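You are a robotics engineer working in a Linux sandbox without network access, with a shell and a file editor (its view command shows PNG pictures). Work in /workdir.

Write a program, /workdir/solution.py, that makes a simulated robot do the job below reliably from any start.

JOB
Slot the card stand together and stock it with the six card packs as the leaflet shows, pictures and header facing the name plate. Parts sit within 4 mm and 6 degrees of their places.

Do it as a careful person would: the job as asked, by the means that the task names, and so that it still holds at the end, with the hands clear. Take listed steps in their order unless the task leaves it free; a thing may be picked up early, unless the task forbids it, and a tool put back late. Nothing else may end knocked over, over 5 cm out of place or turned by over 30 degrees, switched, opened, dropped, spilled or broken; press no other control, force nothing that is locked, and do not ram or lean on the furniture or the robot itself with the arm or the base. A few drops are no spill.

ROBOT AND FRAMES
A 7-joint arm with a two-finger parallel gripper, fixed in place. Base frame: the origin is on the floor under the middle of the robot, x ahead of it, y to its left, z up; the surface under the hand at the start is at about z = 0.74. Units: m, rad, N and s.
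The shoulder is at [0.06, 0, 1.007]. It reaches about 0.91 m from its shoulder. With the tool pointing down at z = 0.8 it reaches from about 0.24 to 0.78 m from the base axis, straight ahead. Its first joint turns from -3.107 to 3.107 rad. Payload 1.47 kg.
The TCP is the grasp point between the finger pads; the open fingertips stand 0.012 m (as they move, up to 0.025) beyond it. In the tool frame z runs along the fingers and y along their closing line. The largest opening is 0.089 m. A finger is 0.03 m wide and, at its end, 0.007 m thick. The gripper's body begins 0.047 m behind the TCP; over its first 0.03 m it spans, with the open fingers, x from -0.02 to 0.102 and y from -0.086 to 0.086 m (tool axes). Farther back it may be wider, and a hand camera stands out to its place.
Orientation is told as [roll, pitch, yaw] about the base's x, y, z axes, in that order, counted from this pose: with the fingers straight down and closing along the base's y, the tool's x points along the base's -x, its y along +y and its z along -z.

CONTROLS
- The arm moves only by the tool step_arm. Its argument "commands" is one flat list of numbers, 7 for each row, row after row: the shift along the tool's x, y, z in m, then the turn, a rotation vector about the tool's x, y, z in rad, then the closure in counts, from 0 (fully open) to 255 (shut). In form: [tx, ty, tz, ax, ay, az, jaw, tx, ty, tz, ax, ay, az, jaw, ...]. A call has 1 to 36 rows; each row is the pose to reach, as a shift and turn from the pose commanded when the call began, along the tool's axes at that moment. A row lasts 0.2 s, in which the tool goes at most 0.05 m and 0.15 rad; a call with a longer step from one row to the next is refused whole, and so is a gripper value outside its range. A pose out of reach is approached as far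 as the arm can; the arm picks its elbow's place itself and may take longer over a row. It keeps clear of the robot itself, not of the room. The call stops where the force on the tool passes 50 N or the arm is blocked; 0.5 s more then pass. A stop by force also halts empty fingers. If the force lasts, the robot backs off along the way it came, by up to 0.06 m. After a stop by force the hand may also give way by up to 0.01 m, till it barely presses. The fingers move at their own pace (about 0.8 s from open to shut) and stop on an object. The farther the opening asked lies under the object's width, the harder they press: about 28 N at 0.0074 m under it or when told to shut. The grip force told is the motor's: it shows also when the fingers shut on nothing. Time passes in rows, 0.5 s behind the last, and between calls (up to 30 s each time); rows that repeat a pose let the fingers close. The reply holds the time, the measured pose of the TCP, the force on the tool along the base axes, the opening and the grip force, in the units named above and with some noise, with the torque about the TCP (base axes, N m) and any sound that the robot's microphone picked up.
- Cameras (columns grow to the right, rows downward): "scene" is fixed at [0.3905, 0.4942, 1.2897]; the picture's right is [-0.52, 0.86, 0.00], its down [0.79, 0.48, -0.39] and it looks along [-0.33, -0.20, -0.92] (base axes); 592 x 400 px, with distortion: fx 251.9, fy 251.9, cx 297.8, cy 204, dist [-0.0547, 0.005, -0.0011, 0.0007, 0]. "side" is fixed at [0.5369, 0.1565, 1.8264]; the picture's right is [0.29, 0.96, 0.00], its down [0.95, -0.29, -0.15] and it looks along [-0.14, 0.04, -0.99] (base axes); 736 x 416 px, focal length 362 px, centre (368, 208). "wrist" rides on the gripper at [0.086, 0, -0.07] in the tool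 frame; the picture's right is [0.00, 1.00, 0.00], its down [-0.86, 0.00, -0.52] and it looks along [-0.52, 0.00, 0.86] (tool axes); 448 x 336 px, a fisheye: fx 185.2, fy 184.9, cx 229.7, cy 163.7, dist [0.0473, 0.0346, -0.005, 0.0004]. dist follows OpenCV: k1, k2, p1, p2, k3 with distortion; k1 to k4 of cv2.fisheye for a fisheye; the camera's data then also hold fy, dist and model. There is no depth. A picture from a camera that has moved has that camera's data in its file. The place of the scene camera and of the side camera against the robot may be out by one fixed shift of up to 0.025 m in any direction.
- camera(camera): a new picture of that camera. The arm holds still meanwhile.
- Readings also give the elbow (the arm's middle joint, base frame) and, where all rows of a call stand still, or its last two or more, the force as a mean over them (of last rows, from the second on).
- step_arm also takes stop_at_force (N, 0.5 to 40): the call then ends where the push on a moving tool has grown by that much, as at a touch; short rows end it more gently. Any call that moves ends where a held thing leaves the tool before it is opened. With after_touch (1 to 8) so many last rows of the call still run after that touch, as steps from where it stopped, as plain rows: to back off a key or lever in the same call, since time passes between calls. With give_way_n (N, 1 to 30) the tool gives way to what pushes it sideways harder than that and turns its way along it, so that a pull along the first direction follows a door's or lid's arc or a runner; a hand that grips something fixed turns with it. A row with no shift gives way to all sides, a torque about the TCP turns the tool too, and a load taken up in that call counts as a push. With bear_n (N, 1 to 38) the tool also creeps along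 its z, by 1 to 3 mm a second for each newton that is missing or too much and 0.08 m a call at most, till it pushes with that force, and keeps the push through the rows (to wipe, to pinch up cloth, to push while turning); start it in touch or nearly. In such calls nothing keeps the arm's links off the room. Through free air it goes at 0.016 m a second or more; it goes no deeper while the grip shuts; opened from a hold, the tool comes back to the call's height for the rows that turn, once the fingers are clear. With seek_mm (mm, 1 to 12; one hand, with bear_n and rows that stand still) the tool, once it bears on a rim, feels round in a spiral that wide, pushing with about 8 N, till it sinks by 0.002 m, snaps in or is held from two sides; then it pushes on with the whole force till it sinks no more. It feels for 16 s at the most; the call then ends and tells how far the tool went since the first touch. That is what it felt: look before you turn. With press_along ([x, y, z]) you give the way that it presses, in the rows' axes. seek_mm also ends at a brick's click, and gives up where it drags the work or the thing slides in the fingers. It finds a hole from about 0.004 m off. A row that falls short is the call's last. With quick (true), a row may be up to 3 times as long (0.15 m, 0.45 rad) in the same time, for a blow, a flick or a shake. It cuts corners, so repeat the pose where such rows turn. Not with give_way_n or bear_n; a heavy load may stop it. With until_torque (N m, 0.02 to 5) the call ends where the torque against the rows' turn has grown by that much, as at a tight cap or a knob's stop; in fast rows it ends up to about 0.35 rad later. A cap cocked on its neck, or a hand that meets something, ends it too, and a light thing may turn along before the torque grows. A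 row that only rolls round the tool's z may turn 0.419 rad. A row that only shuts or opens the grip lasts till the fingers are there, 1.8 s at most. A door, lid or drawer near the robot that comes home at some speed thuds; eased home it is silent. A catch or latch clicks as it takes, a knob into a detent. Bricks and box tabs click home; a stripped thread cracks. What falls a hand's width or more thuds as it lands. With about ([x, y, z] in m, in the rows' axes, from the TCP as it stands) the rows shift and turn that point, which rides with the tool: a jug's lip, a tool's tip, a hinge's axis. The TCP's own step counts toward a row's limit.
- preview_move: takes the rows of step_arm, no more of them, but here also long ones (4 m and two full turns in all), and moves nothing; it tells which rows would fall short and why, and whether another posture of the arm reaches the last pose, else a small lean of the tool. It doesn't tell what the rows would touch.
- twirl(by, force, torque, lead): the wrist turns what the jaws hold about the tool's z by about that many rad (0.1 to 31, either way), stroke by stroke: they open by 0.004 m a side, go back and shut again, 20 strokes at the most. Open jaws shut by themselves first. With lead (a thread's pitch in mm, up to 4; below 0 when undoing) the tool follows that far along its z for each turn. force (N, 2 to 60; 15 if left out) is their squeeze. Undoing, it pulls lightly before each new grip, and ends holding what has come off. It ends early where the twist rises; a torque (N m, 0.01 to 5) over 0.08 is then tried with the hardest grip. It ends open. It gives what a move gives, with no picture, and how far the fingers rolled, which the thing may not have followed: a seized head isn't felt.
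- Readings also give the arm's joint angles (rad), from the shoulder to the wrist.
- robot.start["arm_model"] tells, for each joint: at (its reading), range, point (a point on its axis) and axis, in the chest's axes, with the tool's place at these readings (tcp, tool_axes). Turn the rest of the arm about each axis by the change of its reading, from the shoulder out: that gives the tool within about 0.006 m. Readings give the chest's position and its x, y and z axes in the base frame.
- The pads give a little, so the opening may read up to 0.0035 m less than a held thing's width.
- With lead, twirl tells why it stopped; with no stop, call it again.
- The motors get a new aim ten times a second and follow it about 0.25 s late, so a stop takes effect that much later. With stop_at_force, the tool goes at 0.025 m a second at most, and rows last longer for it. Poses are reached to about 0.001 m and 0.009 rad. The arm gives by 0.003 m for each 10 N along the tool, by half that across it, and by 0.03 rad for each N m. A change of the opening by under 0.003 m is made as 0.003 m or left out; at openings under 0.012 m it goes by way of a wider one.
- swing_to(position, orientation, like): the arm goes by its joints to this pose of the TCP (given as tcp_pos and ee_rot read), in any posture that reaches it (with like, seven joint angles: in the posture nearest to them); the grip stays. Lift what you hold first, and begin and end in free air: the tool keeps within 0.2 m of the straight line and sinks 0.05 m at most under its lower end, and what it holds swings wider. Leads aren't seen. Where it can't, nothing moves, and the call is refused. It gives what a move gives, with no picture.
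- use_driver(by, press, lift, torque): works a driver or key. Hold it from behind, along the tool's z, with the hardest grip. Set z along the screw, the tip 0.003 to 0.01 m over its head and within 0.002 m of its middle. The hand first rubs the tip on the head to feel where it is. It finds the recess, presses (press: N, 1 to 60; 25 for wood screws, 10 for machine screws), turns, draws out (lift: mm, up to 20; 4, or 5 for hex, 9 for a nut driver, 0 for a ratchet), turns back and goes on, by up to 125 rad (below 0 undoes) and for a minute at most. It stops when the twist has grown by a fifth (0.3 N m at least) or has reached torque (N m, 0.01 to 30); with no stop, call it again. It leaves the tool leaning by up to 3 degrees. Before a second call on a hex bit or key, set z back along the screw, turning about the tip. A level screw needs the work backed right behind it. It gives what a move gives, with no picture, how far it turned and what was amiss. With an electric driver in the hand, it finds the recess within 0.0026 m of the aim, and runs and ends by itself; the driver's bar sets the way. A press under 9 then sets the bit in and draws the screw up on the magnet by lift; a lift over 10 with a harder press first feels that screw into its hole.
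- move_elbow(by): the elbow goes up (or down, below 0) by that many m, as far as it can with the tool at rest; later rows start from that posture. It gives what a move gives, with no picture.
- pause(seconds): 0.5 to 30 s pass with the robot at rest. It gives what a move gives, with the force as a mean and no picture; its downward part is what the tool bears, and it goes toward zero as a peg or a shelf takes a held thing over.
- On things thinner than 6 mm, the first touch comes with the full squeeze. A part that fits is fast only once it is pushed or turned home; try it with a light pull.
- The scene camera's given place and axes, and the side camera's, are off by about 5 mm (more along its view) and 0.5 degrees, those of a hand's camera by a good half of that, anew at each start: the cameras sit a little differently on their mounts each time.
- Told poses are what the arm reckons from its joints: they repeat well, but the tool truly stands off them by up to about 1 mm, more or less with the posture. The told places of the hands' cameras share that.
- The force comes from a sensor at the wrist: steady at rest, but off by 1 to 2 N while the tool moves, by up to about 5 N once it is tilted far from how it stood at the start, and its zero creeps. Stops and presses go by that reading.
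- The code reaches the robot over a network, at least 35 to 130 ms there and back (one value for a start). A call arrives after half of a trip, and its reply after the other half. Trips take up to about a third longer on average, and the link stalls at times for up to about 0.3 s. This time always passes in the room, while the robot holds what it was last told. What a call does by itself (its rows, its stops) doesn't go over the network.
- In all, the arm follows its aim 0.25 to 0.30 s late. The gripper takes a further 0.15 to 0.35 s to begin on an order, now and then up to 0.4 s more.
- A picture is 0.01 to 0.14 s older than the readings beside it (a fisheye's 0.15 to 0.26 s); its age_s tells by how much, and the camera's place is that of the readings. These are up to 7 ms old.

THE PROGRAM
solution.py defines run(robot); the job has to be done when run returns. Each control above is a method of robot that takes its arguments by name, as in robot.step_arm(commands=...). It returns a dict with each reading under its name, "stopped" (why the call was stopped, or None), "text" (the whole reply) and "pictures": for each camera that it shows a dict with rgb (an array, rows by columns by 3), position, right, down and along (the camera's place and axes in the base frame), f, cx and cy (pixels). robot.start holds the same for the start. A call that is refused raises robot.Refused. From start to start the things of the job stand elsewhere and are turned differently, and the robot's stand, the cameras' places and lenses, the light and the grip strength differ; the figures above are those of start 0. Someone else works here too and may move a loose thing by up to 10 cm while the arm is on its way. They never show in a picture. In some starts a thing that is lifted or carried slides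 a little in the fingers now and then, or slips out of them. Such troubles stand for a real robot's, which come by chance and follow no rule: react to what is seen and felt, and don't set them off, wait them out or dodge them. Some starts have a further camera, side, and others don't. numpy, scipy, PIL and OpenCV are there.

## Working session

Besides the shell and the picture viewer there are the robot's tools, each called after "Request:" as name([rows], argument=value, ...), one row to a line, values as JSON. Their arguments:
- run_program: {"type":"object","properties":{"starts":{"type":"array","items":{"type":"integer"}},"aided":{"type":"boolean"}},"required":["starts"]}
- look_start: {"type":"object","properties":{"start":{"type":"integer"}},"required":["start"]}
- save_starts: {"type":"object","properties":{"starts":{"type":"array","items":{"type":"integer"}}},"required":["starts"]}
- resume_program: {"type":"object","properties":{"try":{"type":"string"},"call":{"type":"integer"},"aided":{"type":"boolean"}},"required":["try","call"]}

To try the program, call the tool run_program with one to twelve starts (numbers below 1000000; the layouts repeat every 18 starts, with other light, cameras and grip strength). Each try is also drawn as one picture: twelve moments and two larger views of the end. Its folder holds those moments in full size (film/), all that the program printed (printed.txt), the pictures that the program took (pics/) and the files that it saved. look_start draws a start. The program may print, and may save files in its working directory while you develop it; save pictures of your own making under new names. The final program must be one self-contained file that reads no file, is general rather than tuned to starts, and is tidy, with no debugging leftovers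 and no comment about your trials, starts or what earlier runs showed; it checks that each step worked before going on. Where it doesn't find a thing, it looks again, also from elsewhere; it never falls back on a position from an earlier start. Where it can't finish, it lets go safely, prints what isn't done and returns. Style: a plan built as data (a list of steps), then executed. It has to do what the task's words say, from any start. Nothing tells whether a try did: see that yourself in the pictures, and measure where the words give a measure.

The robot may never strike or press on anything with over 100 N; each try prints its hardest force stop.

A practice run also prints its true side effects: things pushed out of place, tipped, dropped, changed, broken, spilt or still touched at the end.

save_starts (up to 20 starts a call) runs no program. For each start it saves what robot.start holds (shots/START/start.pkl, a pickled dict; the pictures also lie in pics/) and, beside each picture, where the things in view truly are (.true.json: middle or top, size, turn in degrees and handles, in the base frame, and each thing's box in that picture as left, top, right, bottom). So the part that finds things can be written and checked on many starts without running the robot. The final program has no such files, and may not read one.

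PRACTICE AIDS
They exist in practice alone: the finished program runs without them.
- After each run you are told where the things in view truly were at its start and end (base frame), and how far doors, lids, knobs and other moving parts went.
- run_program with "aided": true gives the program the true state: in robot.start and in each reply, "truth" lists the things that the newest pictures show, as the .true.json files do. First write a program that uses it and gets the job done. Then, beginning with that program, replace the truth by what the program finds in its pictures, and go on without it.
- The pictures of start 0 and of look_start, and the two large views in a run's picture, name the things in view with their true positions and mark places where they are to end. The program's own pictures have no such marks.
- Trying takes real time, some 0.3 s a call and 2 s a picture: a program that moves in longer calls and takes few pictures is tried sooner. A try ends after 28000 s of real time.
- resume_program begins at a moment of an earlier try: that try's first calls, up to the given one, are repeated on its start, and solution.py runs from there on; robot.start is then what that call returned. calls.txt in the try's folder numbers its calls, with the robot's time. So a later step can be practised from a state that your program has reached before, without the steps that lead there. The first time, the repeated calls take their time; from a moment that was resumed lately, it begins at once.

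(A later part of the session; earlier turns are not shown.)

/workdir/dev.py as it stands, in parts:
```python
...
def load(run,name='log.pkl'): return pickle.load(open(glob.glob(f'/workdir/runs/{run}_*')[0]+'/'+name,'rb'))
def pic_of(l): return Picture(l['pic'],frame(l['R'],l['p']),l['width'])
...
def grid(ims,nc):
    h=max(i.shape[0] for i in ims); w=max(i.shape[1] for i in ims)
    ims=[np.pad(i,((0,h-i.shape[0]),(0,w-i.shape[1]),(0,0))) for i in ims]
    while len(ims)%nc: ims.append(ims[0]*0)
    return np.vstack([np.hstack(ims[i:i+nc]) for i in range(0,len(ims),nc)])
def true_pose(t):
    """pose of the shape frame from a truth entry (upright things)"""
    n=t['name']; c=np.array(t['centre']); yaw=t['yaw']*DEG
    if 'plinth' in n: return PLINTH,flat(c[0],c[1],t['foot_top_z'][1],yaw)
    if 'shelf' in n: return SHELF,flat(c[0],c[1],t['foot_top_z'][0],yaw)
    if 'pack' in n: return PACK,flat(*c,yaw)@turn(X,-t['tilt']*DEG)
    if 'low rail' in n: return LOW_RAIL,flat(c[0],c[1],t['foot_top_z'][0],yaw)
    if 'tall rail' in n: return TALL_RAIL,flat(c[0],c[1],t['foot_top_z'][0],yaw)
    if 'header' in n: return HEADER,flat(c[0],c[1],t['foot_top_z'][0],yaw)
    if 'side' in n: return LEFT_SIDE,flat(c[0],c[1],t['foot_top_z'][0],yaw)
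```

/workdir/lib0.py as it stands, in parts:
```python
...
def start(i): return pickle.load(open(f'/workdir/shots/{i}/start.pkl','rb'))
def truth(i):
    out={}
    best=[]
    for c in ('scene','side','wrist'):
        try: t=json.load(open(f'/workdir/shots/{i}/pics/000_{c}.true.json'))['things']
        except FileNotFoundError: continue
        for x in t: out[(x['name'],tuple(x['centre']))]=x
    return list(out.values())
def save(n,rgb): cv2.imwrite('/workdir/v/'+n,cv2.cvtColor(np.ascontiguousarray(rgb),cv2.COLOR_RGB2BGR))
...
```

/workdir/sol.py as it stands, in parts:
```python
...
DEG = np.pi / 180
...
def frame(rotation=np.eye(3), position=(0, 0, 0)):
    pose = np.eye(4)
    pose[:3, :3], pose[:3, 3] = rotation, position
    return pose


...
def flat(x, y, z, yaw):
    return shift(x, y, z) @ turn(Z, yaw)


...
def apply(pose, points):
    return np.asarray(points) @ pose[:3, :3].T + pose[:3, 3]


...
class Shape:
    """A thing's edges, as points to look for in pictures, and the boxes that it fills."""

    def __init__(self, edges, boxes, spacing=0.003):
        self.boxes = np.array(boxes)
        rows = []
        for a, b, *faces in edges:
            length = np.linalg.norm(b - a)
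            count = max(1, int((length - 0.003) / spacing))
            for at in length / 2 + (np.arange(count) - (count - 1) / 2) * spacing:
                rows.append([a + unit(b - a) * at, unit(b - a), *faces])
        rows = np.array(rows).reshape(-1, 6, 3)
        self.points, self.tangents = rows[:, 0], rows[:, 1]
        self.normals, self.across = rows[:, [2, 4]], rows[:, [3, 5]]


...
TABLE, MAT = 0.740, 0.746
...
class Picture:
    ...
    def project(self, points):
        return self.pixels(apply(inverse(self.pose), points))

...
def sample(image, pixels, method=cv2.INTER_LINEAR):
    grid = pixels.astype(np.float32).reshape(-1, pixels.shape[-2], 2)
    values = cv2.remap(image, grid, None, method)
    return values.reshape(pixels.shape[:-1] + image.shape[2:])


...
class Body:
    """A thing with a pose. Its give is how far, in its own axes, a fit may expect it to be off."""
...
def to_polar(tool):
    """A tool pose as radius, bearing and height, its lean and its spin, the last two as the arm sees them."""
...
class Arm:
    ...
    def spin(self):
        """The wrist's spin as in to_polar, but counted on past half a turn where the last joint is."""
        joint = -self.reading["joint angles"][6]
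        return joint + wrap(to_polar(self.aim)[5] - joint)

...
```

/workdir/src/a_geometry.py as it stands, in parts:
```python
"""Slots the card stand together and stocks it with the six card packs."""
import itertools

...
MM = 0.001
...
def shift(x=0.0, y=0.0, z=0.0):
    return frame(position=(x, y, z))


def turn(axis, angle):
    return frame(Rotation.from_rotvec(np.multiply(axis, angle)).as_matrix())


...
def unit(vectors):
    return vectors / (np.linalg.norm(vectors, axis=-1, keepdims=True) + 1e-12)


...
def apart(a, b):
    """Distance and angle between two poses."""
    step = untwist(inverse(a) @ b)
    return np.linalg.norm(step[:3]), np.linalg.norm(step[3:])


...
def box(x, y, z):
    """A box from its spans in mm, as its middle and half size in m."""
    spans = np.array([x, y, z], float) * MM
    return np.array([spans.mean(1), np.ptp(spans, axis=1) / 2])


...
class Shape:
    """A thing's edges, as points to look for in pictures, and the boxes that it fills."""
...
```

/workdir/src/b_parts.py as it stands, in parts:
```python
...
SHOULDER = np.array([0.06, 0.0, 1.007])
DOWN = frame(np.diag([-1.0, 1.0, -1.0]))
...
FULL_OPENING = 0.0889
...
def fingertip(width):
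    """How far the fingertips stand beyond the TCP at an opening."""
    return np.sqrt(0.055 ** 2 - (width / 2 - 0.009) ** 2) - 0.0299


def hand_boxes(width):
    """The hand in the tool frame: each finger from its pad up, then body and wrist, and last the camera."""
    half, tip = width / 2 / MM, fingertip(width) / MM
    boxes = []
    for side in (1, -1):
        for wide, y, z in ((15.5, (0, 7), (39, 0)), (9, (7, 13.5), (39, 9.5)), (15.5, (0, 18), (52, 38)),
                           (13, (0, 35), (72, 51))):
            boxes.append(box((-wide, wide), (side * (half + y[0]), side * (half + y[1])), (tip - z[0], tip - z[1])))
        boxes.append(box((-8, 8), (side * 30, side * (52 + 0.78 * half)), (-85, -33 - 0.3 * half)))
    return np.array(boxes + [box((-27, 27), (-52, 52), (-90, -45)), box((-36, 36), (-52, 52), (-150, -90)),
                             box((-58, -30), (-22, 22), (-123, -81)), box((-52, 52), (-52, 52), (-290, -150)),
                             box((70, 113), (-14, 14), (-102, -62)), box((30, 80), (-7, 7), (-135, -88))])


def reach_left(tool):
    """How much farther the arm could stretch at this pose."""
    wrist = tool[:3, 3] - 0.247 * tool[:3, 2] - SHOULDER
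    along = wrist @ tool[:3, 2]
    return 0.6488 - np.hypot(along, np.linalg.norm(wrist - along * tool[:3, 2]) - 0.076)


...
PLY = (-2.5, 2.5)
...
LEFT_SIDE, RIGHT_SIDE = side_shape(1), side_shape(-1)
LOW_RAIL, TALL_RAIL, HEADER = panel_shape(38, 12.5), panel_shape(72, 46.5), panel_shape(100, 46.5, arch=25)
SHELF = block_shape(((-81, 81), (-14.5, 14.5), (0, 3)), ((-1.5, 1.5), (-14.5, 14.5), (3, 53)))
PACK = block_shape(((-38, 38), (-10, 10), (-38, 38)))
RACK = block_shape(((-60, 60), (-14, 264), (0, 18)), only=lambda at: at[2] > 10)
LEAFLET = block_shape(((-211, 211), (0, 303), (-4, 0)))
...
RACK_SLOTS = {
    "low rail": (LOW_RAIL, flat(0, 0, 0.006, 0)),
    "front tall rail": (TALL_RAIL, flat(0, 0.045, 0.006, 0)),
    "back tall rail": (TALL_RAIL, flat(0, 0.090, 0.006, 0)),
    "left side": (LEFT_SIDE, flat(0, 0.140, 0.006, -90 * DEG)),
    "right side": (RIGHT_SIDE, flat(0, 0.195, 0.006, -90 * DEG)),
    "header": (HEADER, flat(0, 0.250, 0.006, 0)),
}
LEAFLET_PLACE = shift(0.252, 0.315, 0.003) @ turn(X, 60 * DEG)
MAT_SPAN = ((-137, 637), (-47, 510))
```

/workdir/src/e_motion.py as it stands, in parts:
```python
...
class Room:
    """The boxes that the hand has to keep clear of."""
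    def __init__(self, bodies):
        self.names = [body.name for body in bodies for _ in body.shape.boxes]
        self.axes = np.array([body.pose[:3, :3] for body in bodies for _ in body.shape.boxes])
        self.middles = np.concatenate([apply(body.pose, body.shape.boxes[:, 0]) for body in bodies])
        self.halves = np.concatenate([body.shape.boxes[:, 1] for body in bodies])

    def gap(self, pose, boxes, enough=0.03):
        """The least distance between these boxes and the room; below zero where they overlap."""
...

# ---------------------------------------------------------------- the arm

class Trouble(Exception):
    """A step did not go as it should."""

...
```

View /workdir/v/lay.png

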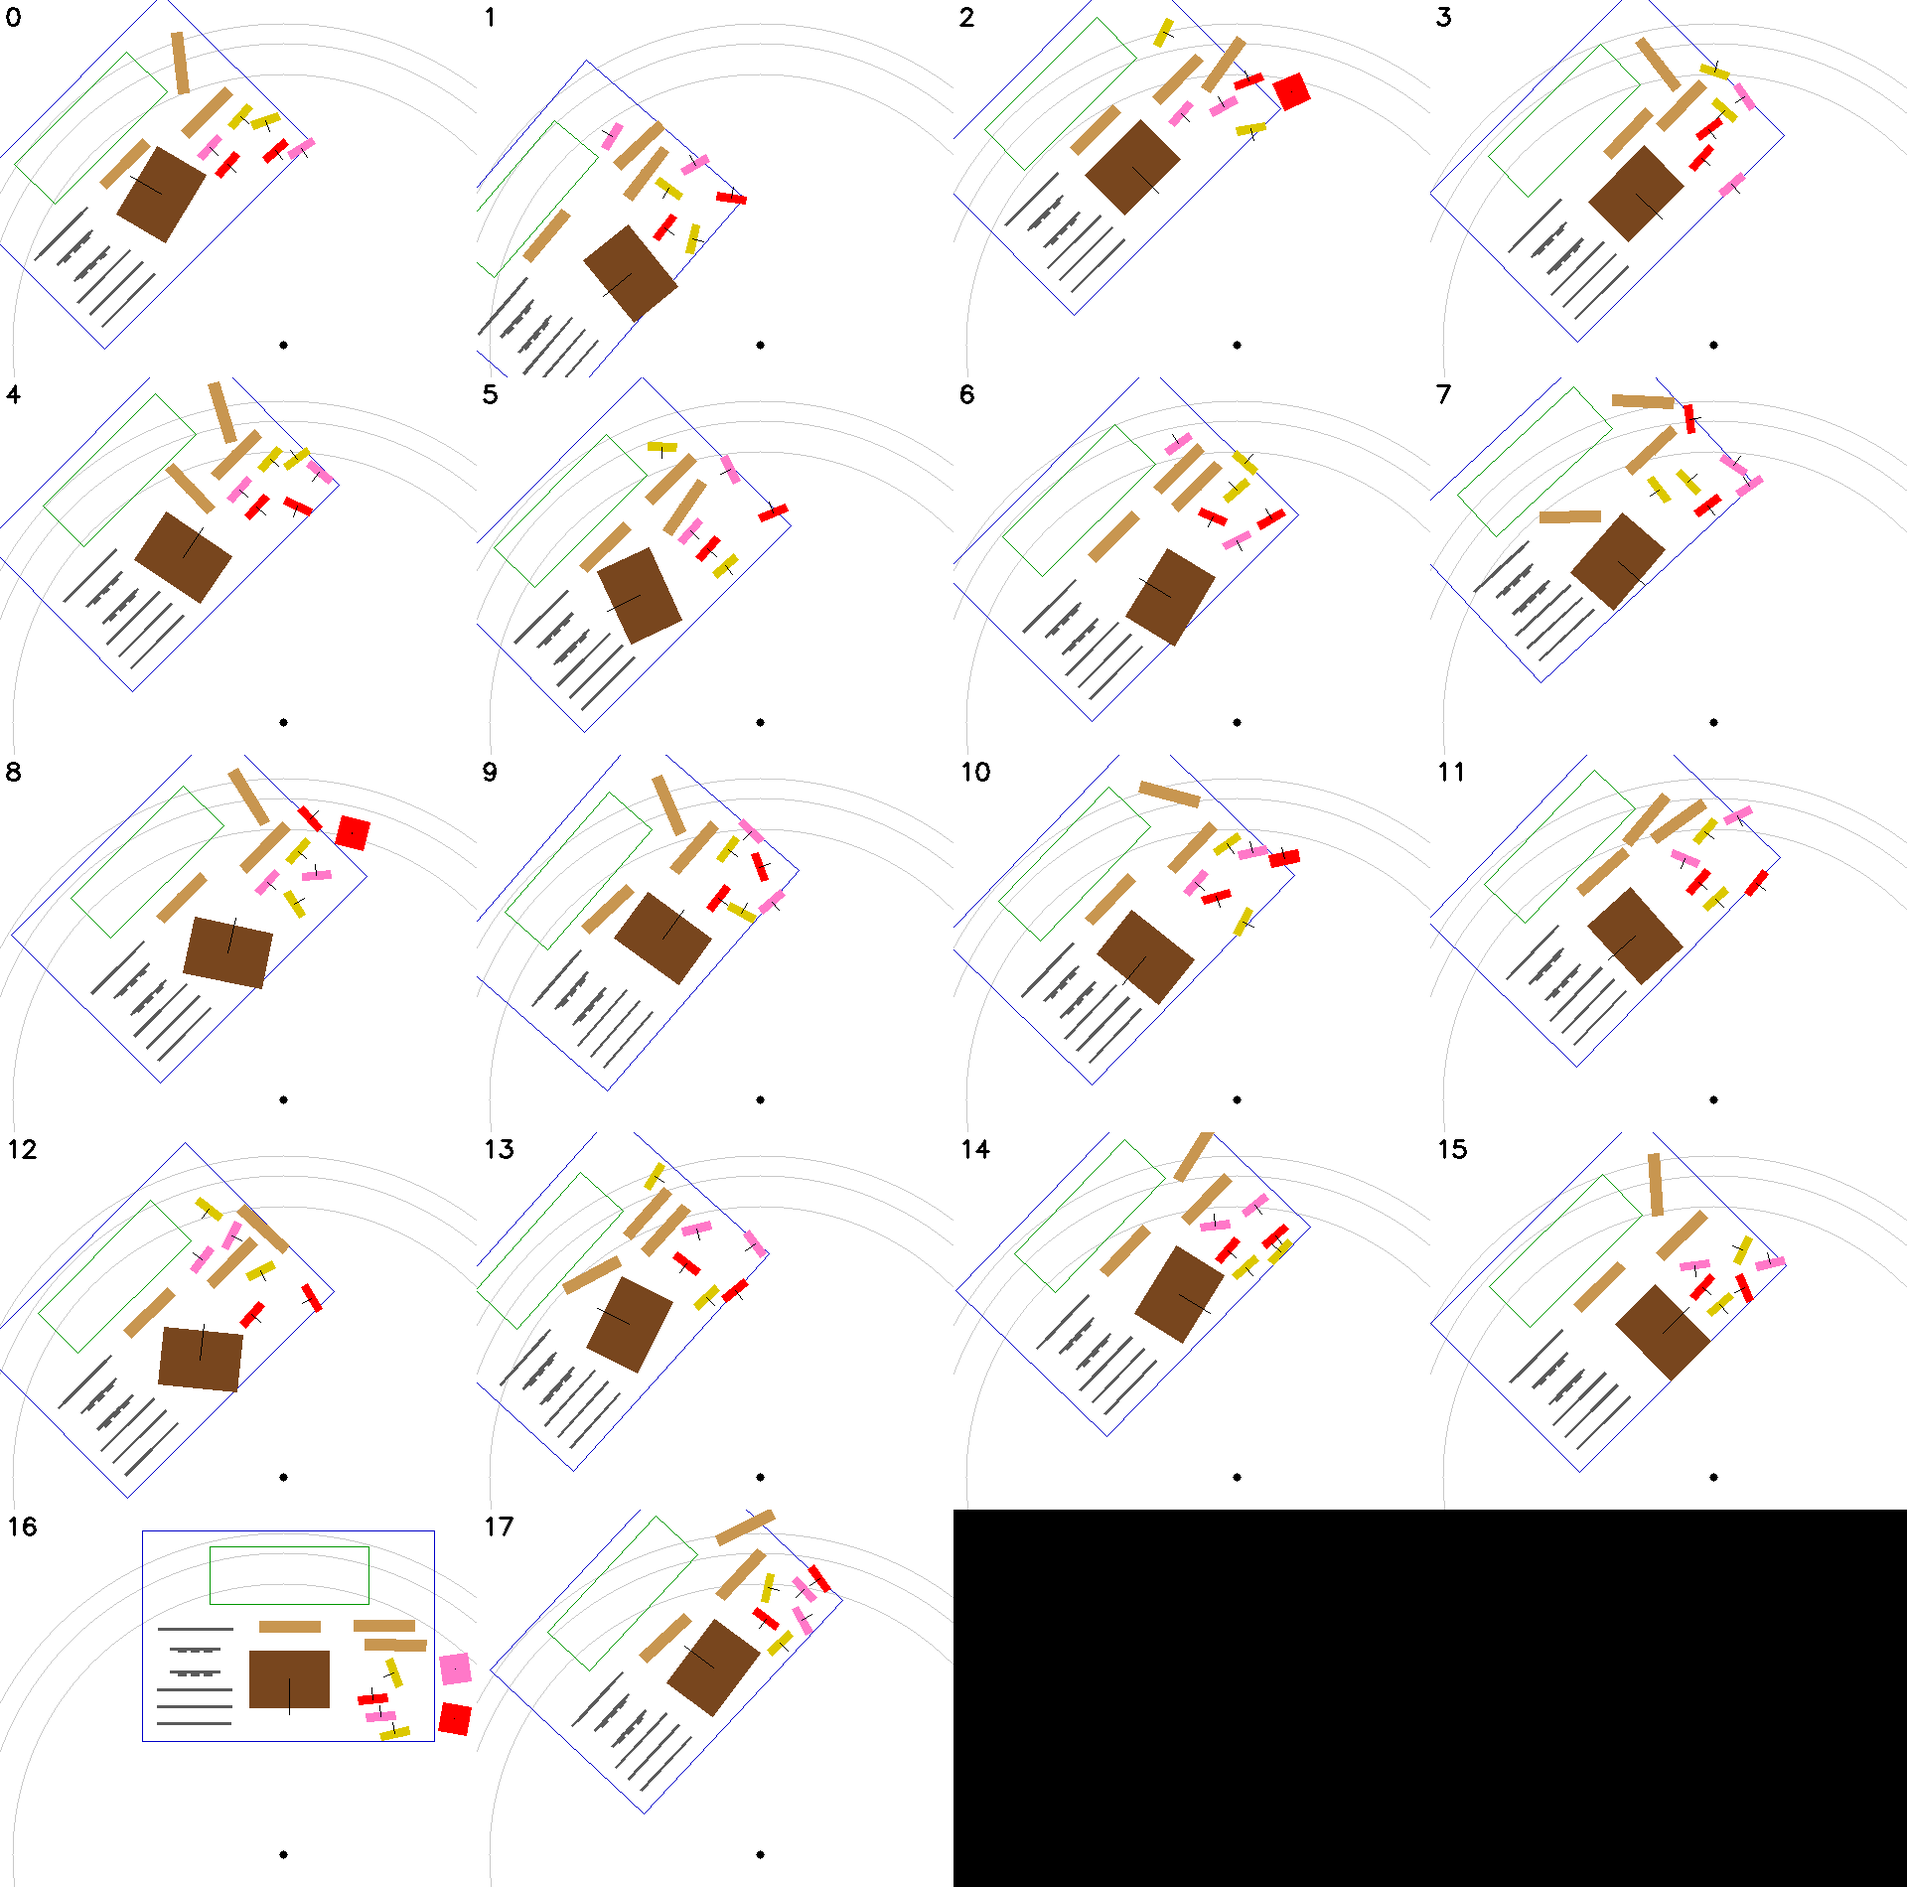

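```bash
cd /workdir && python3 - <<'E'
from dev import *
S=start(2); print(S.keys()); print(S['arm_model'])
L=load('009')
for l in L:
    T=frame(l['R'],l['p']); print(l['tag'],np.round(to_polar(T),2),l['q'])
E
python3 - <<'E'
import sys; sys.path.insert(0,'/workdir')
import os; os.chdir('/workdir')
from dev import *
ims=[]
for i in (0,5,16,28,1000,1001,5003,77777,123456,654321,999999,34):
    S=start(i); im=S['pictures']['scene']['rgb']; w=S['pictures']['wrist']['rgb'][::-1,::-1]
    a=np.hstack([cv2.resize(im,(370,250)),cv2.resize(w,(333,250))]); cv2.putText(a,str(i),(5,20),0,.6,(0,255,0),2); ims.append(a)
    print(i,S['tcp_pos'],S['ee_rot'],S['joint angles'])
save('s.png',grid(ims,2))
E
```

```text
dict_keys(['stopped', 'text', 't', 'tcp_pos', 'ee_rot', 'ft_force', 'wrist_torque', 'width', 'grip_force', 'joint angles', 'elbow', 'chest position', 'chest axes', 'pictures', 'arm_model'])
{'at': [-1.85546, -0.8046, 1.11666, 2.11516, 0.70825, 1.48301, 2.16648], 'range': [[-3.05433, 3.05433], [-2.02458, 2.05949], [-3.05433, 3.05433], [-0.05236, 3.15905], [-3.05433, 3.05433], [-1.65806, 3.10669], [-3.05433, 3.05433]], 'point': [[0.06, 0.0, 0.0], [0.06, 0.0, 0.0], [0.1193, 0.2026, 0.2032], [0.1601, 0.174, 0.2198], [0.3965, -0.0841, 0.248], [0.3965, -0.0841, 0.248], [0.4392, -0.1468, 0.151]], 'axis': [[0.0, 0.0, 1.0], [0.9598, -0.2808, 0.0], [0.2023, 0.6916, 0.6934], [0.596, 0.4749, -0.6475], [0.5599, -0.8238, -0.0887], [0.8271, 0.5621, 0.0005], [-0.0001, 0.0011, -1.0]], 'slides': [False, False, False, False, False, False, False], 'tcp': [0.4392, -0.1467, 0.0012], 'tool_axes': [[-1.0, -0.0013, 0.0001], [-0.0013, 1.0, 0.0011], [-0.0001, 0.0011, -1.0]]}
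over [ 0.4   0.57  1.1   0.   -0.55 -0.  ] [0.077, -0.735, 0.382, 2.454, 0.433, 0.866, -0.335]
plinth [0.55 0.58 0.94 0.16 0.13 1.87] [0.215, 0.41, 0.374, 1.595, 0.016, 1.292, -1.888]
plinth [ 0.57  0.53  0.94  0.   -0.19 -0.  ] [0.387, 0.234, 0.154, 1.88, -0.044, 0.841, 0.03]
plinth [ 0.55  0.48  0.94 -0.17  0.12 -1.87] [0.592, 0.387, -0.061, 1.593, -0.143, 1.299, 1.972]
survey [ 0.45  1.08  1.01 -0.21 -0.61  0.15] [0.942, -0.431, 0.178, 2.588, -0.382, 0.401, 0.204]
survey [ 0.6   0.73  1.01 -0.   -0.44 -0.  ] [0.771, 0.127, -0.047, 1.934, 0.009, 0.648, -0.007]
survey [ 0.7   0.36  0.98 -0.13 -0.55  0.07] [0.627, 0.438, -0.284, 1.655, -0.045, 0.517, -0.002]
survey [ 0.75  0.07  1.    0.16 -0.32 -0.05] [0.091, 0.892, -0.168, 0.747, 0.33, 1.215, -0.086]
survey [ 0.6  -0.08  0.99  0.23 -0.57 -0.13] [0.038, 0.119, -0.166, 2.058, 0.6, 0.469, -0.38]
survey [ 0.49  0.17  0.98 -0.01 -0.83  0.  ] [0.171, -0.234, 0.098, 2.681, 0.431, -0.147, -0.353]
0 [0.19, 0.4836, 1.0082] [0.0, 0.0, 0.0] [1.288, 0.08, 0.021, 1.827, -0.002, 1.236, -1.833]
5 [0.453, -0.042, 1.0493] [0.0, 0.002, 0.0] [1.361, -0.81, -1.026, 2.044, -0.667, 1.593, -2.644]
16 [0.3863, -0.2261, 1.0836] [0.0, 0.0, 0.002] [-0.71, -0.278, 0.089, 1.991, 0.024, 1.426, 2.512]
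28 [0.4146, 0.1082, 1.0386] [0.0, 0.0, 0.0] [1.216, -0.531, -0.735, 2.185, -0.353, 1.377, -2.517]
1000 [0.4444, -0.1304, 1.003] [0.0, 0.0, 0.0] [-1.805, -0.803, 1.121, 2.131, 0.709, 1.466, 2.21]
1001 [0.4583, -0.0652, 1.0617] [0.0, 0.0, 0.0] [-1.649, -0.771, 1.04, 1.988, 0.646, 1.602, 2.402]
5003 [0.479, 0.1152, 0.9887] [-0.002, 0.0, 0.0] [1.712, -0.525, -1.232, 2.091, -0.518, 1.283, -2.452]
77777 [0.2842, 0.3337, 1.0098] [0.0, 0.0, 0.0] [0.983, -0.251, -0.002, 2.18, 0.0, 1.213, -2.161]
123456 [0.4551, -0.0852, 1.0074] [0.002, 0.0, 0.0] [-1.705, -0.831, 1.11, 2.122, 0.726, 1.497, 2.307]
654321 [0.3759, -0.1087, 1.0839] [0.0, 0.0, -0.002] [-1.609, -0.871, 0.789, 2.121, 0.579, 1.695, 2.19]
999999 [0.3923, 0.2449, 1.0923] [0.0, 0.0, 0.002] [0.771, -0.222, -0.119, 1.915, -0.026, 1.447, -2.484]
34 [0.4442, -0.1295, 1.0313] [0.0, 0.0, 0.002] [-1.78, -0.756, 1.079, 2.066, 0.649, 1.51, 2.248]
```

View /workdir/v/s.png

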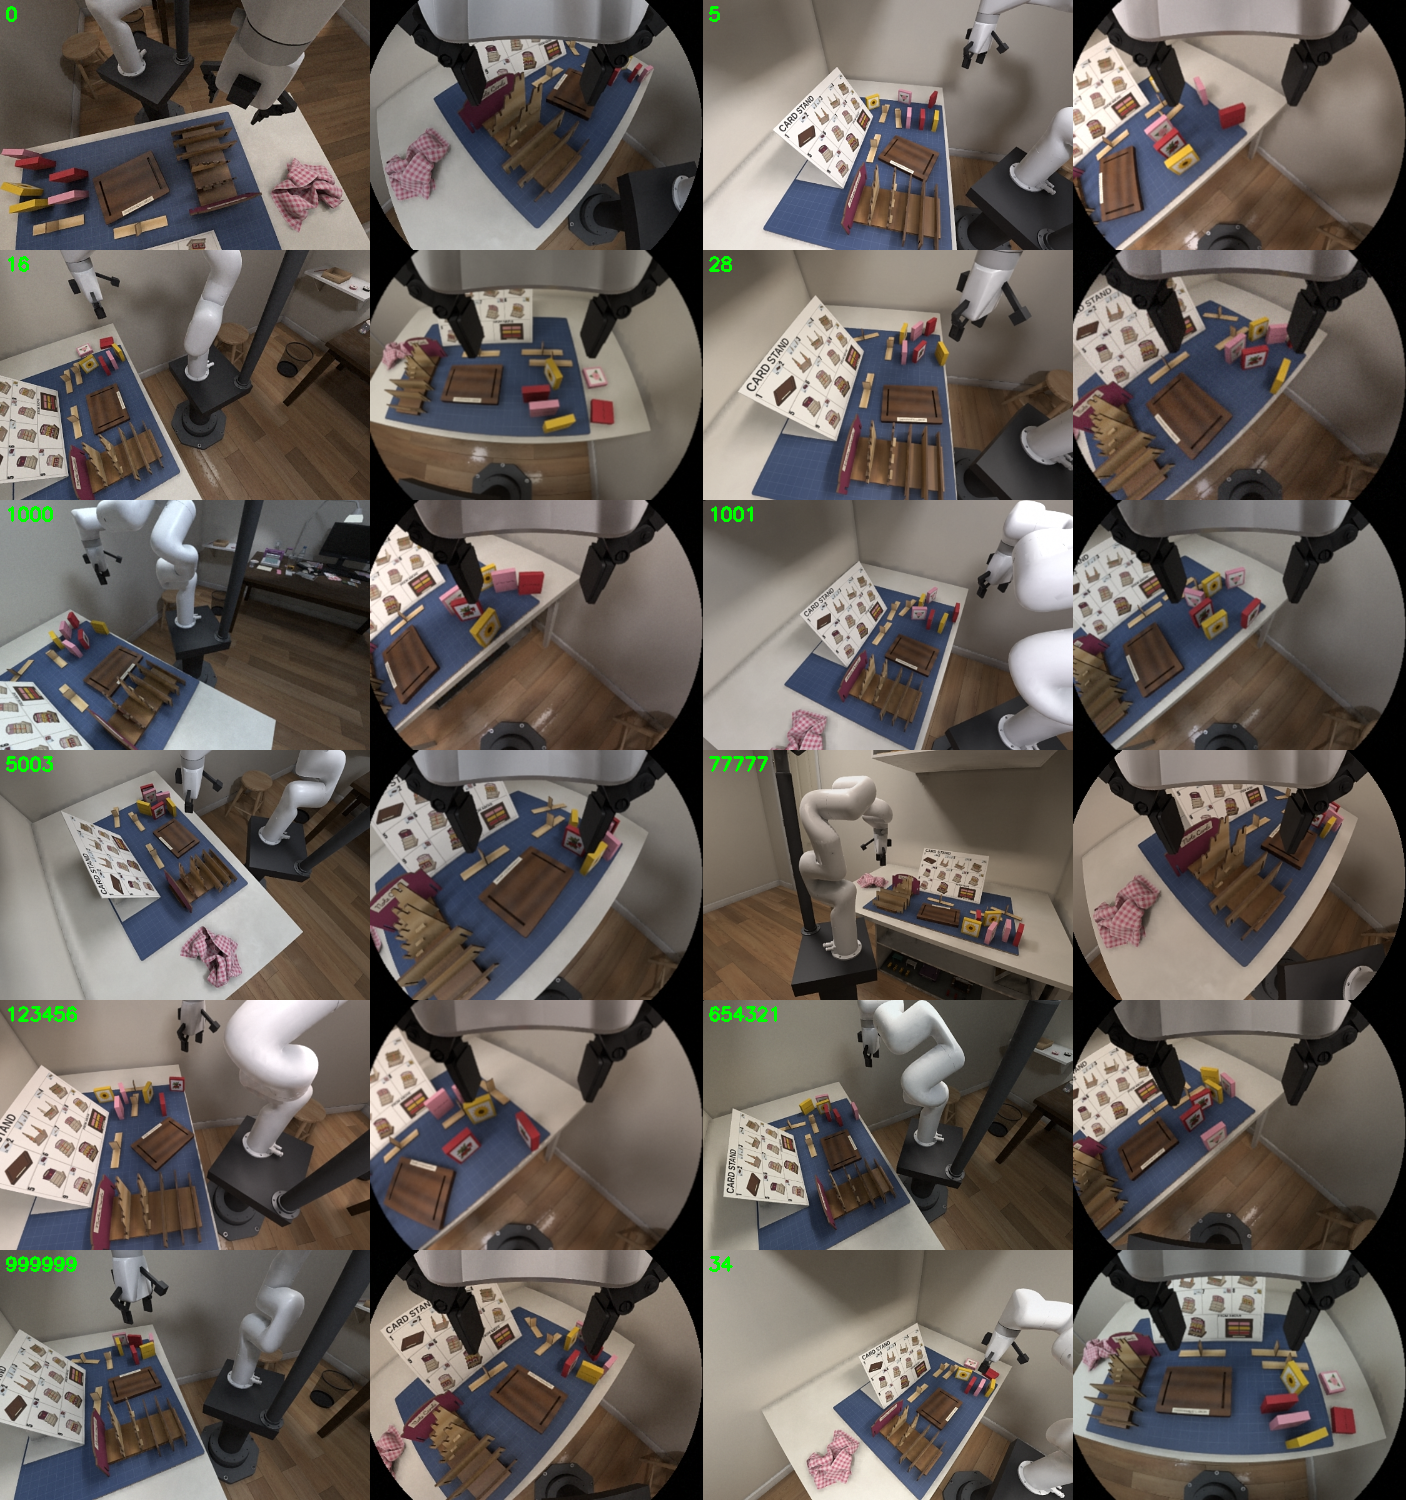

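```bash
cd /workdir && python3 - <<'E'
from dev import *
L=load('009'); K=flat(.269,.368,MAT,-45*DEG)
ims=[]
for i,z in ((8,-.006),(8,-.746),(0,-.006),(0,-.746)):
    xs=np.arange(-.7,1.3,.0025); ys=np.arange(.9,-.6,-.0025)
    P=apply(K,np.stack(np.broadcast_arrays(xs[None],ys[:,None],z),-1))
    p=pic_of(L[i]); im=np.sqrt(sample(p.rgb,p.project(P))*255).clip(0,255).astype(np.uint8).copy()
    for x in np.arange(-.6,1.3,.1):
        c=int((x+.7)/.0025); cv2.putText(im,'%d'%round(x*10),(c-5,595),0,.4,(0,255,0))
        for y in np.arange(-.5,.9,.1):
            r=int((.9-y)/.0025); cv2.circle(im,(c,r),1,(0,255,0),-1); cv2.putText(im,'%d'%round(y*10),(0,r+4),0,.4,(0,255,0))
    ims.append(im)
save('s.png',grid(ims,2))
E
```

```text
(no output)
```

View /workdir/v/s.png

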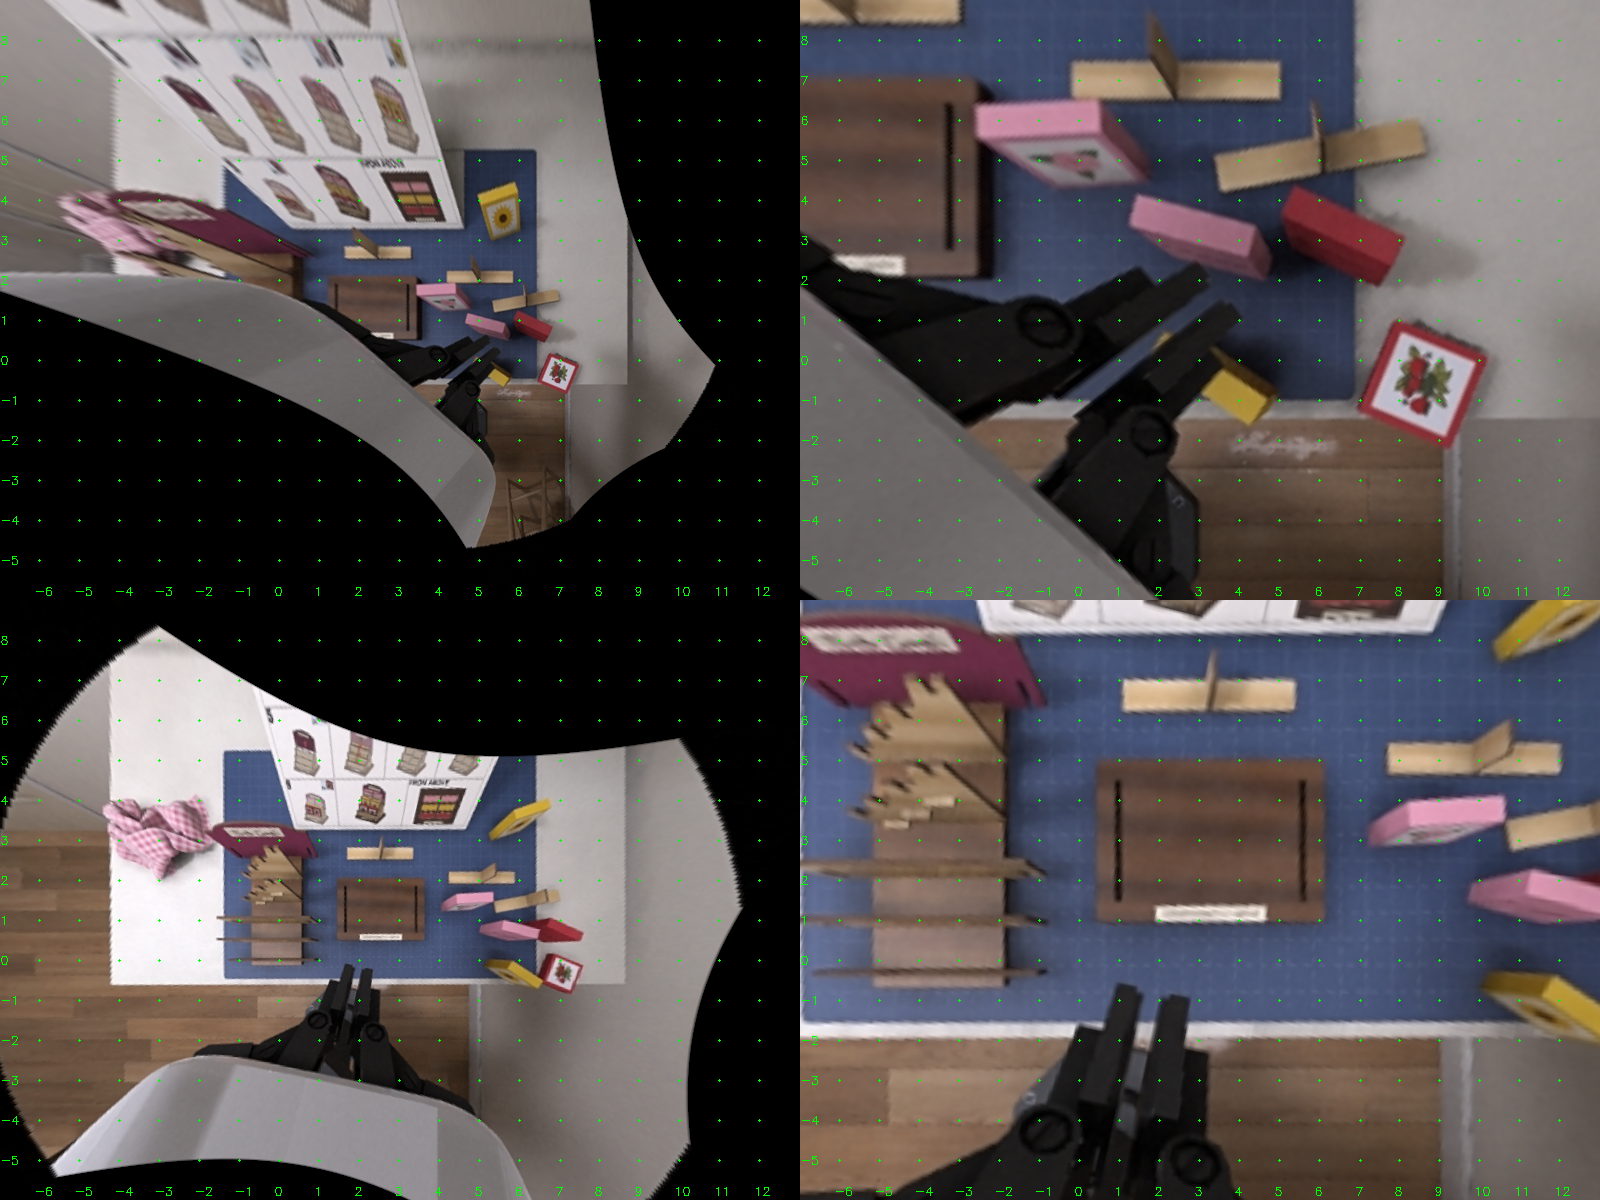

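```bash
cd /workdir
python3 - <<'E'
import re
s=open('/workdir/src/e_motion.py').read()
a,b=s.split("\n\n# ---------------------------------------------------------------- the arm\n")
open('/workdir/src/e_room.py','w').write(a)
open('/workdir/src/g_arm.py','w').write("\n\n# ---------------------------------------------------------------- the arm\n"+b)
import os; os.remove('/workdir/src/e_motion.py')
s=open('/workdir/src/b_parts.py').read()
s=s.replace('''    wrist = tool[:3, 3] - 0.247 * tool[:3, 2] - SHOULDER
    along = wrist @ tool[:3, 2]
    return 0.6488 - np.hypot(along, np.linalg.norm(wrist - along * tool[:3, 2]) - 0.076)
''','''    axis = tool[..., :3, 2]
    wrist = tool[..., :3, 3] - 0.247 * axis - SHOULDER
    return 0.6488 - np.hypot((wrist * axis).sum(-1), np.linalg.norm(np.cross(wrist, axis), axis=-1) - 0.076)
''')
s=s.replace('''def hand_boxes(width):
    """The hand in the tool frame: each finger from its pad up, then body and wrist, and last the camera."""
''','''@functools.lru_cache(maxsize=64)
def hand_boxes(width):
    """The hand in the tool frame: each finger from its pad up, then body and wrist, and last the camera."""
''')
s=s[:s.index('LEAFLET_PLACE')]+'''
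# The bench, in a frame on the middle of the mat: mat, table and the bounds of the working space.
MAT_SIZE = np.array([0.774, 0.562])
BENCH = Shape([], [box((-387, 387), (-281, 281), (-6, 0)), box((-670, 620), (-300, 590), (-50, -6)),
                   box((650, 700), (-900, 900), (0, 900))])
LEAFLET_PLACE = shift(0.002, 0.085, 0.003) @ turn(X, 60 * DEG)
'''
open('/workdir/src/b_parts.py','w').write(s)
s=open('/workdir/src/a_geometry.py').read()
s=s.replace('import itertools','import functools\nimport itertools')
open('/workdir/src/a_geometry.py','w').write(s)
E
cat > src/f_grips.py <<'E'


# ---------------------------------------------------------------- grips

PAD = np.array([(x, 0, z) for x in np.arange(-14.5, 15) for z in np.arange(-29.5, 0)]) * MM
QUARTERS = [turn(Y, k * 90 * DEG) for k in range(4)]
HALF_TURN = turn(Z, np.pi)


def grips(block, axis, anchor, tilts, depths, offsets=(0,), cost=0.0, copies=(np.eye(4),)):
    """Grips that close on a block along an axis, leaning about that axis, with the tips a depth past an anchor.

    A grip is the tool's pose in the thing's frame, the width between the pads and a cost, which
    grows as the pads touch less of the block.
    """
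    middle, half = box(*block)
    closing, width = np.eye(3)[axis], 2 * half[axis]
    found = []
    for tilt, side, depth, offset in itertools.product(tilts, (1, -1), depths, offsets):
        along = turn(closing, tilt * DEG)[:3, :3] @ -Z
        axes = np.array([np.cross(side * closing, along), side * closing, along]).T
        tips = frame(axes, np.multiply(anchor, MM)) @ shift(offset * MM, 0, depth * MM)
        touching = PAD[(np.abs(apply(tips, PAD) - middle) < half).all(1)]
        if len(touching) >= 45 and touching.std(0).sum() > 6 * MM:
            weakness = 25 / np.sqrt(len(touching)) + abs(offset) / 20
            found += [(copy @ tips @ shift(z=-fingertip(width)), width, cost + weakness) for copy in copies]
    return found


def panel_grips(height):
    return grips(((-98, 98), PLY, (0, height)), 1, (0, 0, height), range(-30, 31, 10), (19,))


TILTS = (-62, -55, -45, -35, -25, -15, 0, 15, 25, 35, 45, 55, 62)
SIDE_GRIPS = grips((PLY, (5, 65), (11.5, 110)), 0, (0, 19, 110), (-10, 0, 10), (18,))
DIVIDER = (-1.5, 1.5), (-14.5, 14.5), (3, 53)
PACK_BLOCK = (-38, 38), (-10, 10), (-38, 38)
GRIPS = {
    LEFT_SIDE: SIDE_GRIPS,
    RIGHT_SIDE: SIDE_GRIPS,
    LOW_RAIL: panel_grips(38),
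    TALL_RAIL: panel_grips(72),
    HEADER: panel_grips(125),
    SHELF: (grips(DIVIDER, 0, (0, 0, 53), TILTS, (4, 9, 15, 25), (-12, -6, 0, 6, 12))
            + grips(DIVIDER, 0, (0, 0, 30), (-120, -90, -60, -45, 45, 60, 90, 120), (0, 8), cost=1)
            + grips(DIVIDER, 1, (0, 0, 45), TILTS, (4, 10, 20), (-10, 0, 10))),
    PACK: (grips(PACK_BLOCK, 0, (0, 0, 38), TILTS, (6, 9, 14, 22), (-10, -5, 0, 5, 10), copies=QUARTERS)
           + grips(PACK_BLOCK, 0, (0, 0, 0), (-135, -120, -105, -90, -75, -60, -45, 45, 60, 75, 90, 105, 120, 135),
                   (-4, 0, 6), cost=1, copies=QUARTERS[:2])
           + grips(PACK_BLOCK, 1, (0, 0, 38), TILTS, (15, 28), (-15, 0, 15), copies=QUARTERS)),
}
GRIPS = {shape: [np.array(column) for column in zip(*rows)] for shape, rows in GRIPS.items()}

# How a thing can rest on the mat, best first.
RESTS = {
    SHELF: [np.eye(4)],
    PACK: [shift(z=0.038), *(shift(z=0.010) @ turn(X, a * DEG) for a in (-90, 90)),
           *(shift(z=0.038) @ QUARTERS[k] for k in (1, 3))],
}


def opening(width, tight=False):
    """How wide the fingers open to take a thing of this width, or to let it go in a tight place."""
    return min(FULL_OPENING, width + (0.004 if tight and width > 0.012 else 0.012 if tight else 0.016))


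class Spot:
    """A pose where a thing rests or is to rest, and what each grip costs there.

    way lists the offsets, in the base frame, by which the thing comes down to it.
    """

    def __init__(self, room, shape, pose, way=(0.03 * Z,), taking=False):
        self.room, self.shape, self.pose, self.way, self.taking = room, shape, pose, way, taking
        self.itself = Room([Body("", shape, pose)])
        self.tools = pose @ GRIPS[shape][0]
        lean = np.arccos(np.clip(-self.tools[:, 2, 2], -1, 1)) / DEG
        spare = np.minimum(reach_left(self.tools), reach_left(shift(*way[0]) @ self.tools))
        outward = unit((self.tools[:, :3, 3] - SHOULDER) * (1, 1, 0))
        radius = np.linalg.norm((self.tools[:, :3, 3] - SHOULDER)[:, :2], axis=1)
        spin = np.abs(np.arctan2(np.cross(outward, self.tools[:, :3, 0])[:, 2], (outward * self.tools[:, :3, 0]).sum(1)))
        elbow = radius - 0.35 * (outward * self.tools[:, :3, 2]).sum(1)
        self.guess = (lean / 45) ** 2 + 2 * np.clip(1 - spare / 0.015, 0, 1) + 2 * np.clip(spin / DEG / 10 - 16.5, 0, 1)
        self.guess += 3 * np.clip((0.4 - elbow) / 0.1, 0, None) * (lean > 20)
        self.guess[(lean > 66) | (spare < 0.001) | (self.tools[:, 2, 0] < -0.6)] = np.inf
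        self.known = {}

    def cost(self, grip):
        if grip not in self.known:
            self.known[grip] = self.guess[grip] + self.tightness(grip)
        return self.known[grip]

    def tightness(self, grip):
        tool, width = self.tools[grip], GRIPS[self.shape][1][grip]
        hand = hand_boxes(opening(width, not self.taking))
        if self.itself.gap(tool, hand) < 1.5 * MM:
            return np.inf
        least = np.inf
        for pose in [tool, *(tool @ shift(z=-back) for back in (0.012, 0.025, 0.045)), *(shift(*w) @ tool for w in self.way)]:
            least = min(least, self.room.gap(pose, hand, 0.008))
            if least < (1.5 if self.taking else 0.8) * MM:
                return np.inf
        return 3 * (1 - least / 0.008) ** 2


def best_grip(start, goals):
    """The cheapest grip that suits a spot and one of the goals: its cost, its number and that goal."""
    guesses = GRIPS[start.shape][2] + start.guess + np.array([goal.guess for goal in goals])
    best = (np.inf, None, None)
    for k, grip in zip(*np.unravel_index(np.argsort(guesses, axis=None), guesses.shape)):
        if guesses[k, grip] >= best[0]:
            break
        if np.isfinite(start.cost(grip)):
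            cost = GRIPS[start.shape][2][grip] + start.cost(grip) + goals[k].cost(grip)
            if cost < best[0]:
                best = (cost, grip, goals[k])
    return best


def stopovers(room, shape, bench, near):
    """Free places on the mat to set a thing down for a new grip: a spot to put it on and one to take it from."""
    probe = np.array([box((-30, 30), (-30, 30), (12, 100))])
    places = [bench @ shift(x, y) for x in np.arange(-0.34, 0.35, 0.02) for y in np.arange(-0.22, 0.15, 0.02)]
    loose = Room([body for body in room.bodies if body.shape is not BENCH])

    def merit(place):
        radius = np.linalg.norm((place[:3, 3] - SHOULDER)[:2])
        return loose.gap(place, probe, 0.07) - 0.3 * max(0, abs(radius - 0.58) - 0.06) - 0.02 * apart(place, near)[0]

    chosen = []
    for place in sorted(places, key=merit, reverse=True):
        if len(chosen) < 4 and all(apart(place, other)[0] > 0.07 for other in chosen):
            chosen.append(place)
    poses = [place @ turn(Z, yaw * DEG) @ rest for rest in RESTS.get(shape, ()) for place in chosen for yaw in range(0, 360, 30)]
    return [(Spot(room, shape, pose), Spot(room, shape, pose, taking=True))
            for pose in poses if loose.gap(pose, shape.boxes) > 0.015]


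def plan_grip(start, goals, stops):
    """The first grip and goal of the cheapest way to one of the goals, with as few stopovers as will do."""
    best = best_grip(start, goals)
    if best[0] < 7.5:
        return best
    stops, onward = stops(), {goal: 0.0 for goal in goals}
    for _ in range(3):
        last, onward = onward, {}
        for put, take in stops:
            if put not in last:
                cost, _, goal = best_grip(take, list(last))
                if goal:
                    onward[put] = last[goal] + cost
        ways = [(cost + onward[put], grip, put) for put in onward for cost, grip, _ in [best_grip(start, [put])]]
        best = min([best, *ways], key=lambda way: way[0])
        if best[2] or not onward:
            break
    return best
E
python3 - <<'E'
s=open('/workdir/src/e_room.py').read()
s=s.replace('''        self.names = [body.name for body in bodies for _ in body.shape.boxes]
''','''        self.bodies = bodies
''')
open('/workdir/src/e_room.py','w').write(s)
E
cat > t3.py <<'E'
from dev import *
import time,sys
def world(i):
    T=truth(i)
    lr=[t for t in T if t['name']=='low rail'][0]
    K=flat(*lr['centre'][:2],MAT,lr['yaw']*DEG); B=K@shift(.25,.236)
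    W=[Body('bench',BENCH,B),Body('leaflet',LEAFLET,B@LEAFLET_PLACE),Body('rack',RACK,K)]
    W+=[Body(n,s,K@p) for n,(s,p) in RACK_SLOTS.items()]
    for t in T:
        if any(k in t['name'] for k in('plinth','shelf','pack')): W.append(Body(t['name'].split()[-1 if 'pack' not in t['name'] else 0],*true_pose(t)))
    return W,B
up=lambda *w:[np.array(x)*MM for x in w]
STEPS=[('left side',(-85,0,-11.5),up((0,0,17))),('right side',(85,0,-11.5),up((0,0,17))),('low rail',(0,-52.5,2),up((0,0,34))),('front tall rail',(0,-17.5,2),up((0,0,68))),('back tall rail',(0,17.5,36),up((0,0,68))),('header',(0,52.5,70),up((0,0,68)))]
STEPS+=[('shelf',(0,y,z),up((0,-4,65),(0,-4,40),(0,0,39))) for y,z in((35,73.5),(0,39.5),(-35,5.5))]
STEPS+=[(n,(x,y,z+41),up((0,0,62))) for n,y,z in(('rose',35,73.5),('sunflower',0,39.5),('strawberry',-35,5.5)) for x in(-44,44)]
if __name__=='__main__':
  print({k:len(v[0]) for k,v in zip('LRlthsp',GRIPS.values())})
  for i in eval(sys.argv[1]):
    W,B=world(i); pl=[b for b in W if b.name=='plinth'][0]; done=set(); out=[]; t0=time.time()
    for name,at,way in STEPS:
      for hop in range(4):
        opts=[]
        for b in [b for b in W if b.name==name and b not in done]:
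            room=Room([o for o in W if o is not b]); goal=pl.pose@shift(*np.array(at)*MM)
            goals=[Spot(room,b.shape,goal@s,[pl.pose[:3,:3]@w for w in way]) for s in ([np.eye(4),HALF_TURN] if 'rail' in name or name=='shelf' else [np.eye(4)])]
            st=Spot(room,b.shape,b.pose,taking=True)
            opts.append((best_grip(st,goals)[0],b,st,goals,room))
        if not opts: out.append(name+' MISSING'); break
        opts.sort(key=lambda o:(o[0],-reach_left(frame(DOWN[:3,:3],o[1].pose[:3,3]))))
        for _,b,st,goals,room in opts:
            c,g,goal=plan_grip(st,goals,lambda:stopovers(room,b.shape,B,pl.pose))
            if goal: break
        if not goal: out.append(name+' FAIL'); done.add(b); b.put(goals[0].pose); break
        lean=lambda T:int(np.arccos(np.clip(-T[2,2],-1,1))/DEG+.5)
        out.append(f"{name[:3]}{'' if goal in goals else '*'} {c:.1f}/{lean(st.tools[g])}/w{GRIPS[b.shape][1][g]*1000:.0f}")
        b.put(goal.pose)
        if goal in goals: done.add(b); break
    print(i,f'{time.time()-t0:.0f}s',' '.join(out),flush=True)
E
python3 t3.py "range(4)"
```

```text
{'L': 6, 'R': 6, 'l': 14, 't': 14, 'h': 14, 's': 654, 'p': 2744}
0 11s lef 1.1/0/w5 rig 1.1/0/w5 low rail FAIL fro 1.0/0/w5 bac 1.0/0/w5 hea 1.0/0/w5 she 3.1/15/w3 she 3.1/15/w3 she* 5.6/25/w29 she 2.3/0/w3 ros 2.3/0/w76 ros* 4.6/0/w20 ros 3.7/0/w76 sun 2.2/0/w76 sun 3.5/0/w76 str 2.2/0/w76 str 3.5/0/w76
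1 2s lef 1.1/0/w5 rig 1.1/0/w5 low rail FAIL fro 1.0/0/w5 bac 1.0/0/w5 hea 1.0/0/w5 she 3.1/15/w3 she 3.1/15/w3 she 2.7/0/w3 ros 2.3/0/w76 ros 3.7/0/w76 sun 2.2/0/w76 sun 3.5/0/w76 str 2.2/0/w76 str 4.2/0/w76
2 36s lef 1.1/0/w5 rig 1.1/0/w5 low rail FAIL fro 1.0/0/w5 bac 1.0/0/w5 hea 1.0/0/w5 she 3.1/15/w3 she 3.2/15/w3 she 2.3/0/w3 ros 2.4/0/w76 ros* 4.6/0/w20 ros 3.7/0/w76 sun 2.3/0/w76 sun* 7.3/45/w20 sun 3.5/0/w76 str 3.2/0/w76 str* 10.4/0/w76 str* 8.0/28/w76 str 3.5/0/w76
3 3s lef 1.1/0/w5 rig 1.1/0/w5 low rail FAIL fro 1.0/0/w5 bac 1.0/0/w5 hea 1.0/0/w5 she 3.1/15/w3 she 3.3/0/w3 she* 5.1/25/w3 she 2.3/0/w3 ros 2.3/0/w76 ros 3.7/0/w76 sun 2.3/0/w76 sun 4.0/15/w76 str 2.5/0/w76 str 3.5/0/w76
```

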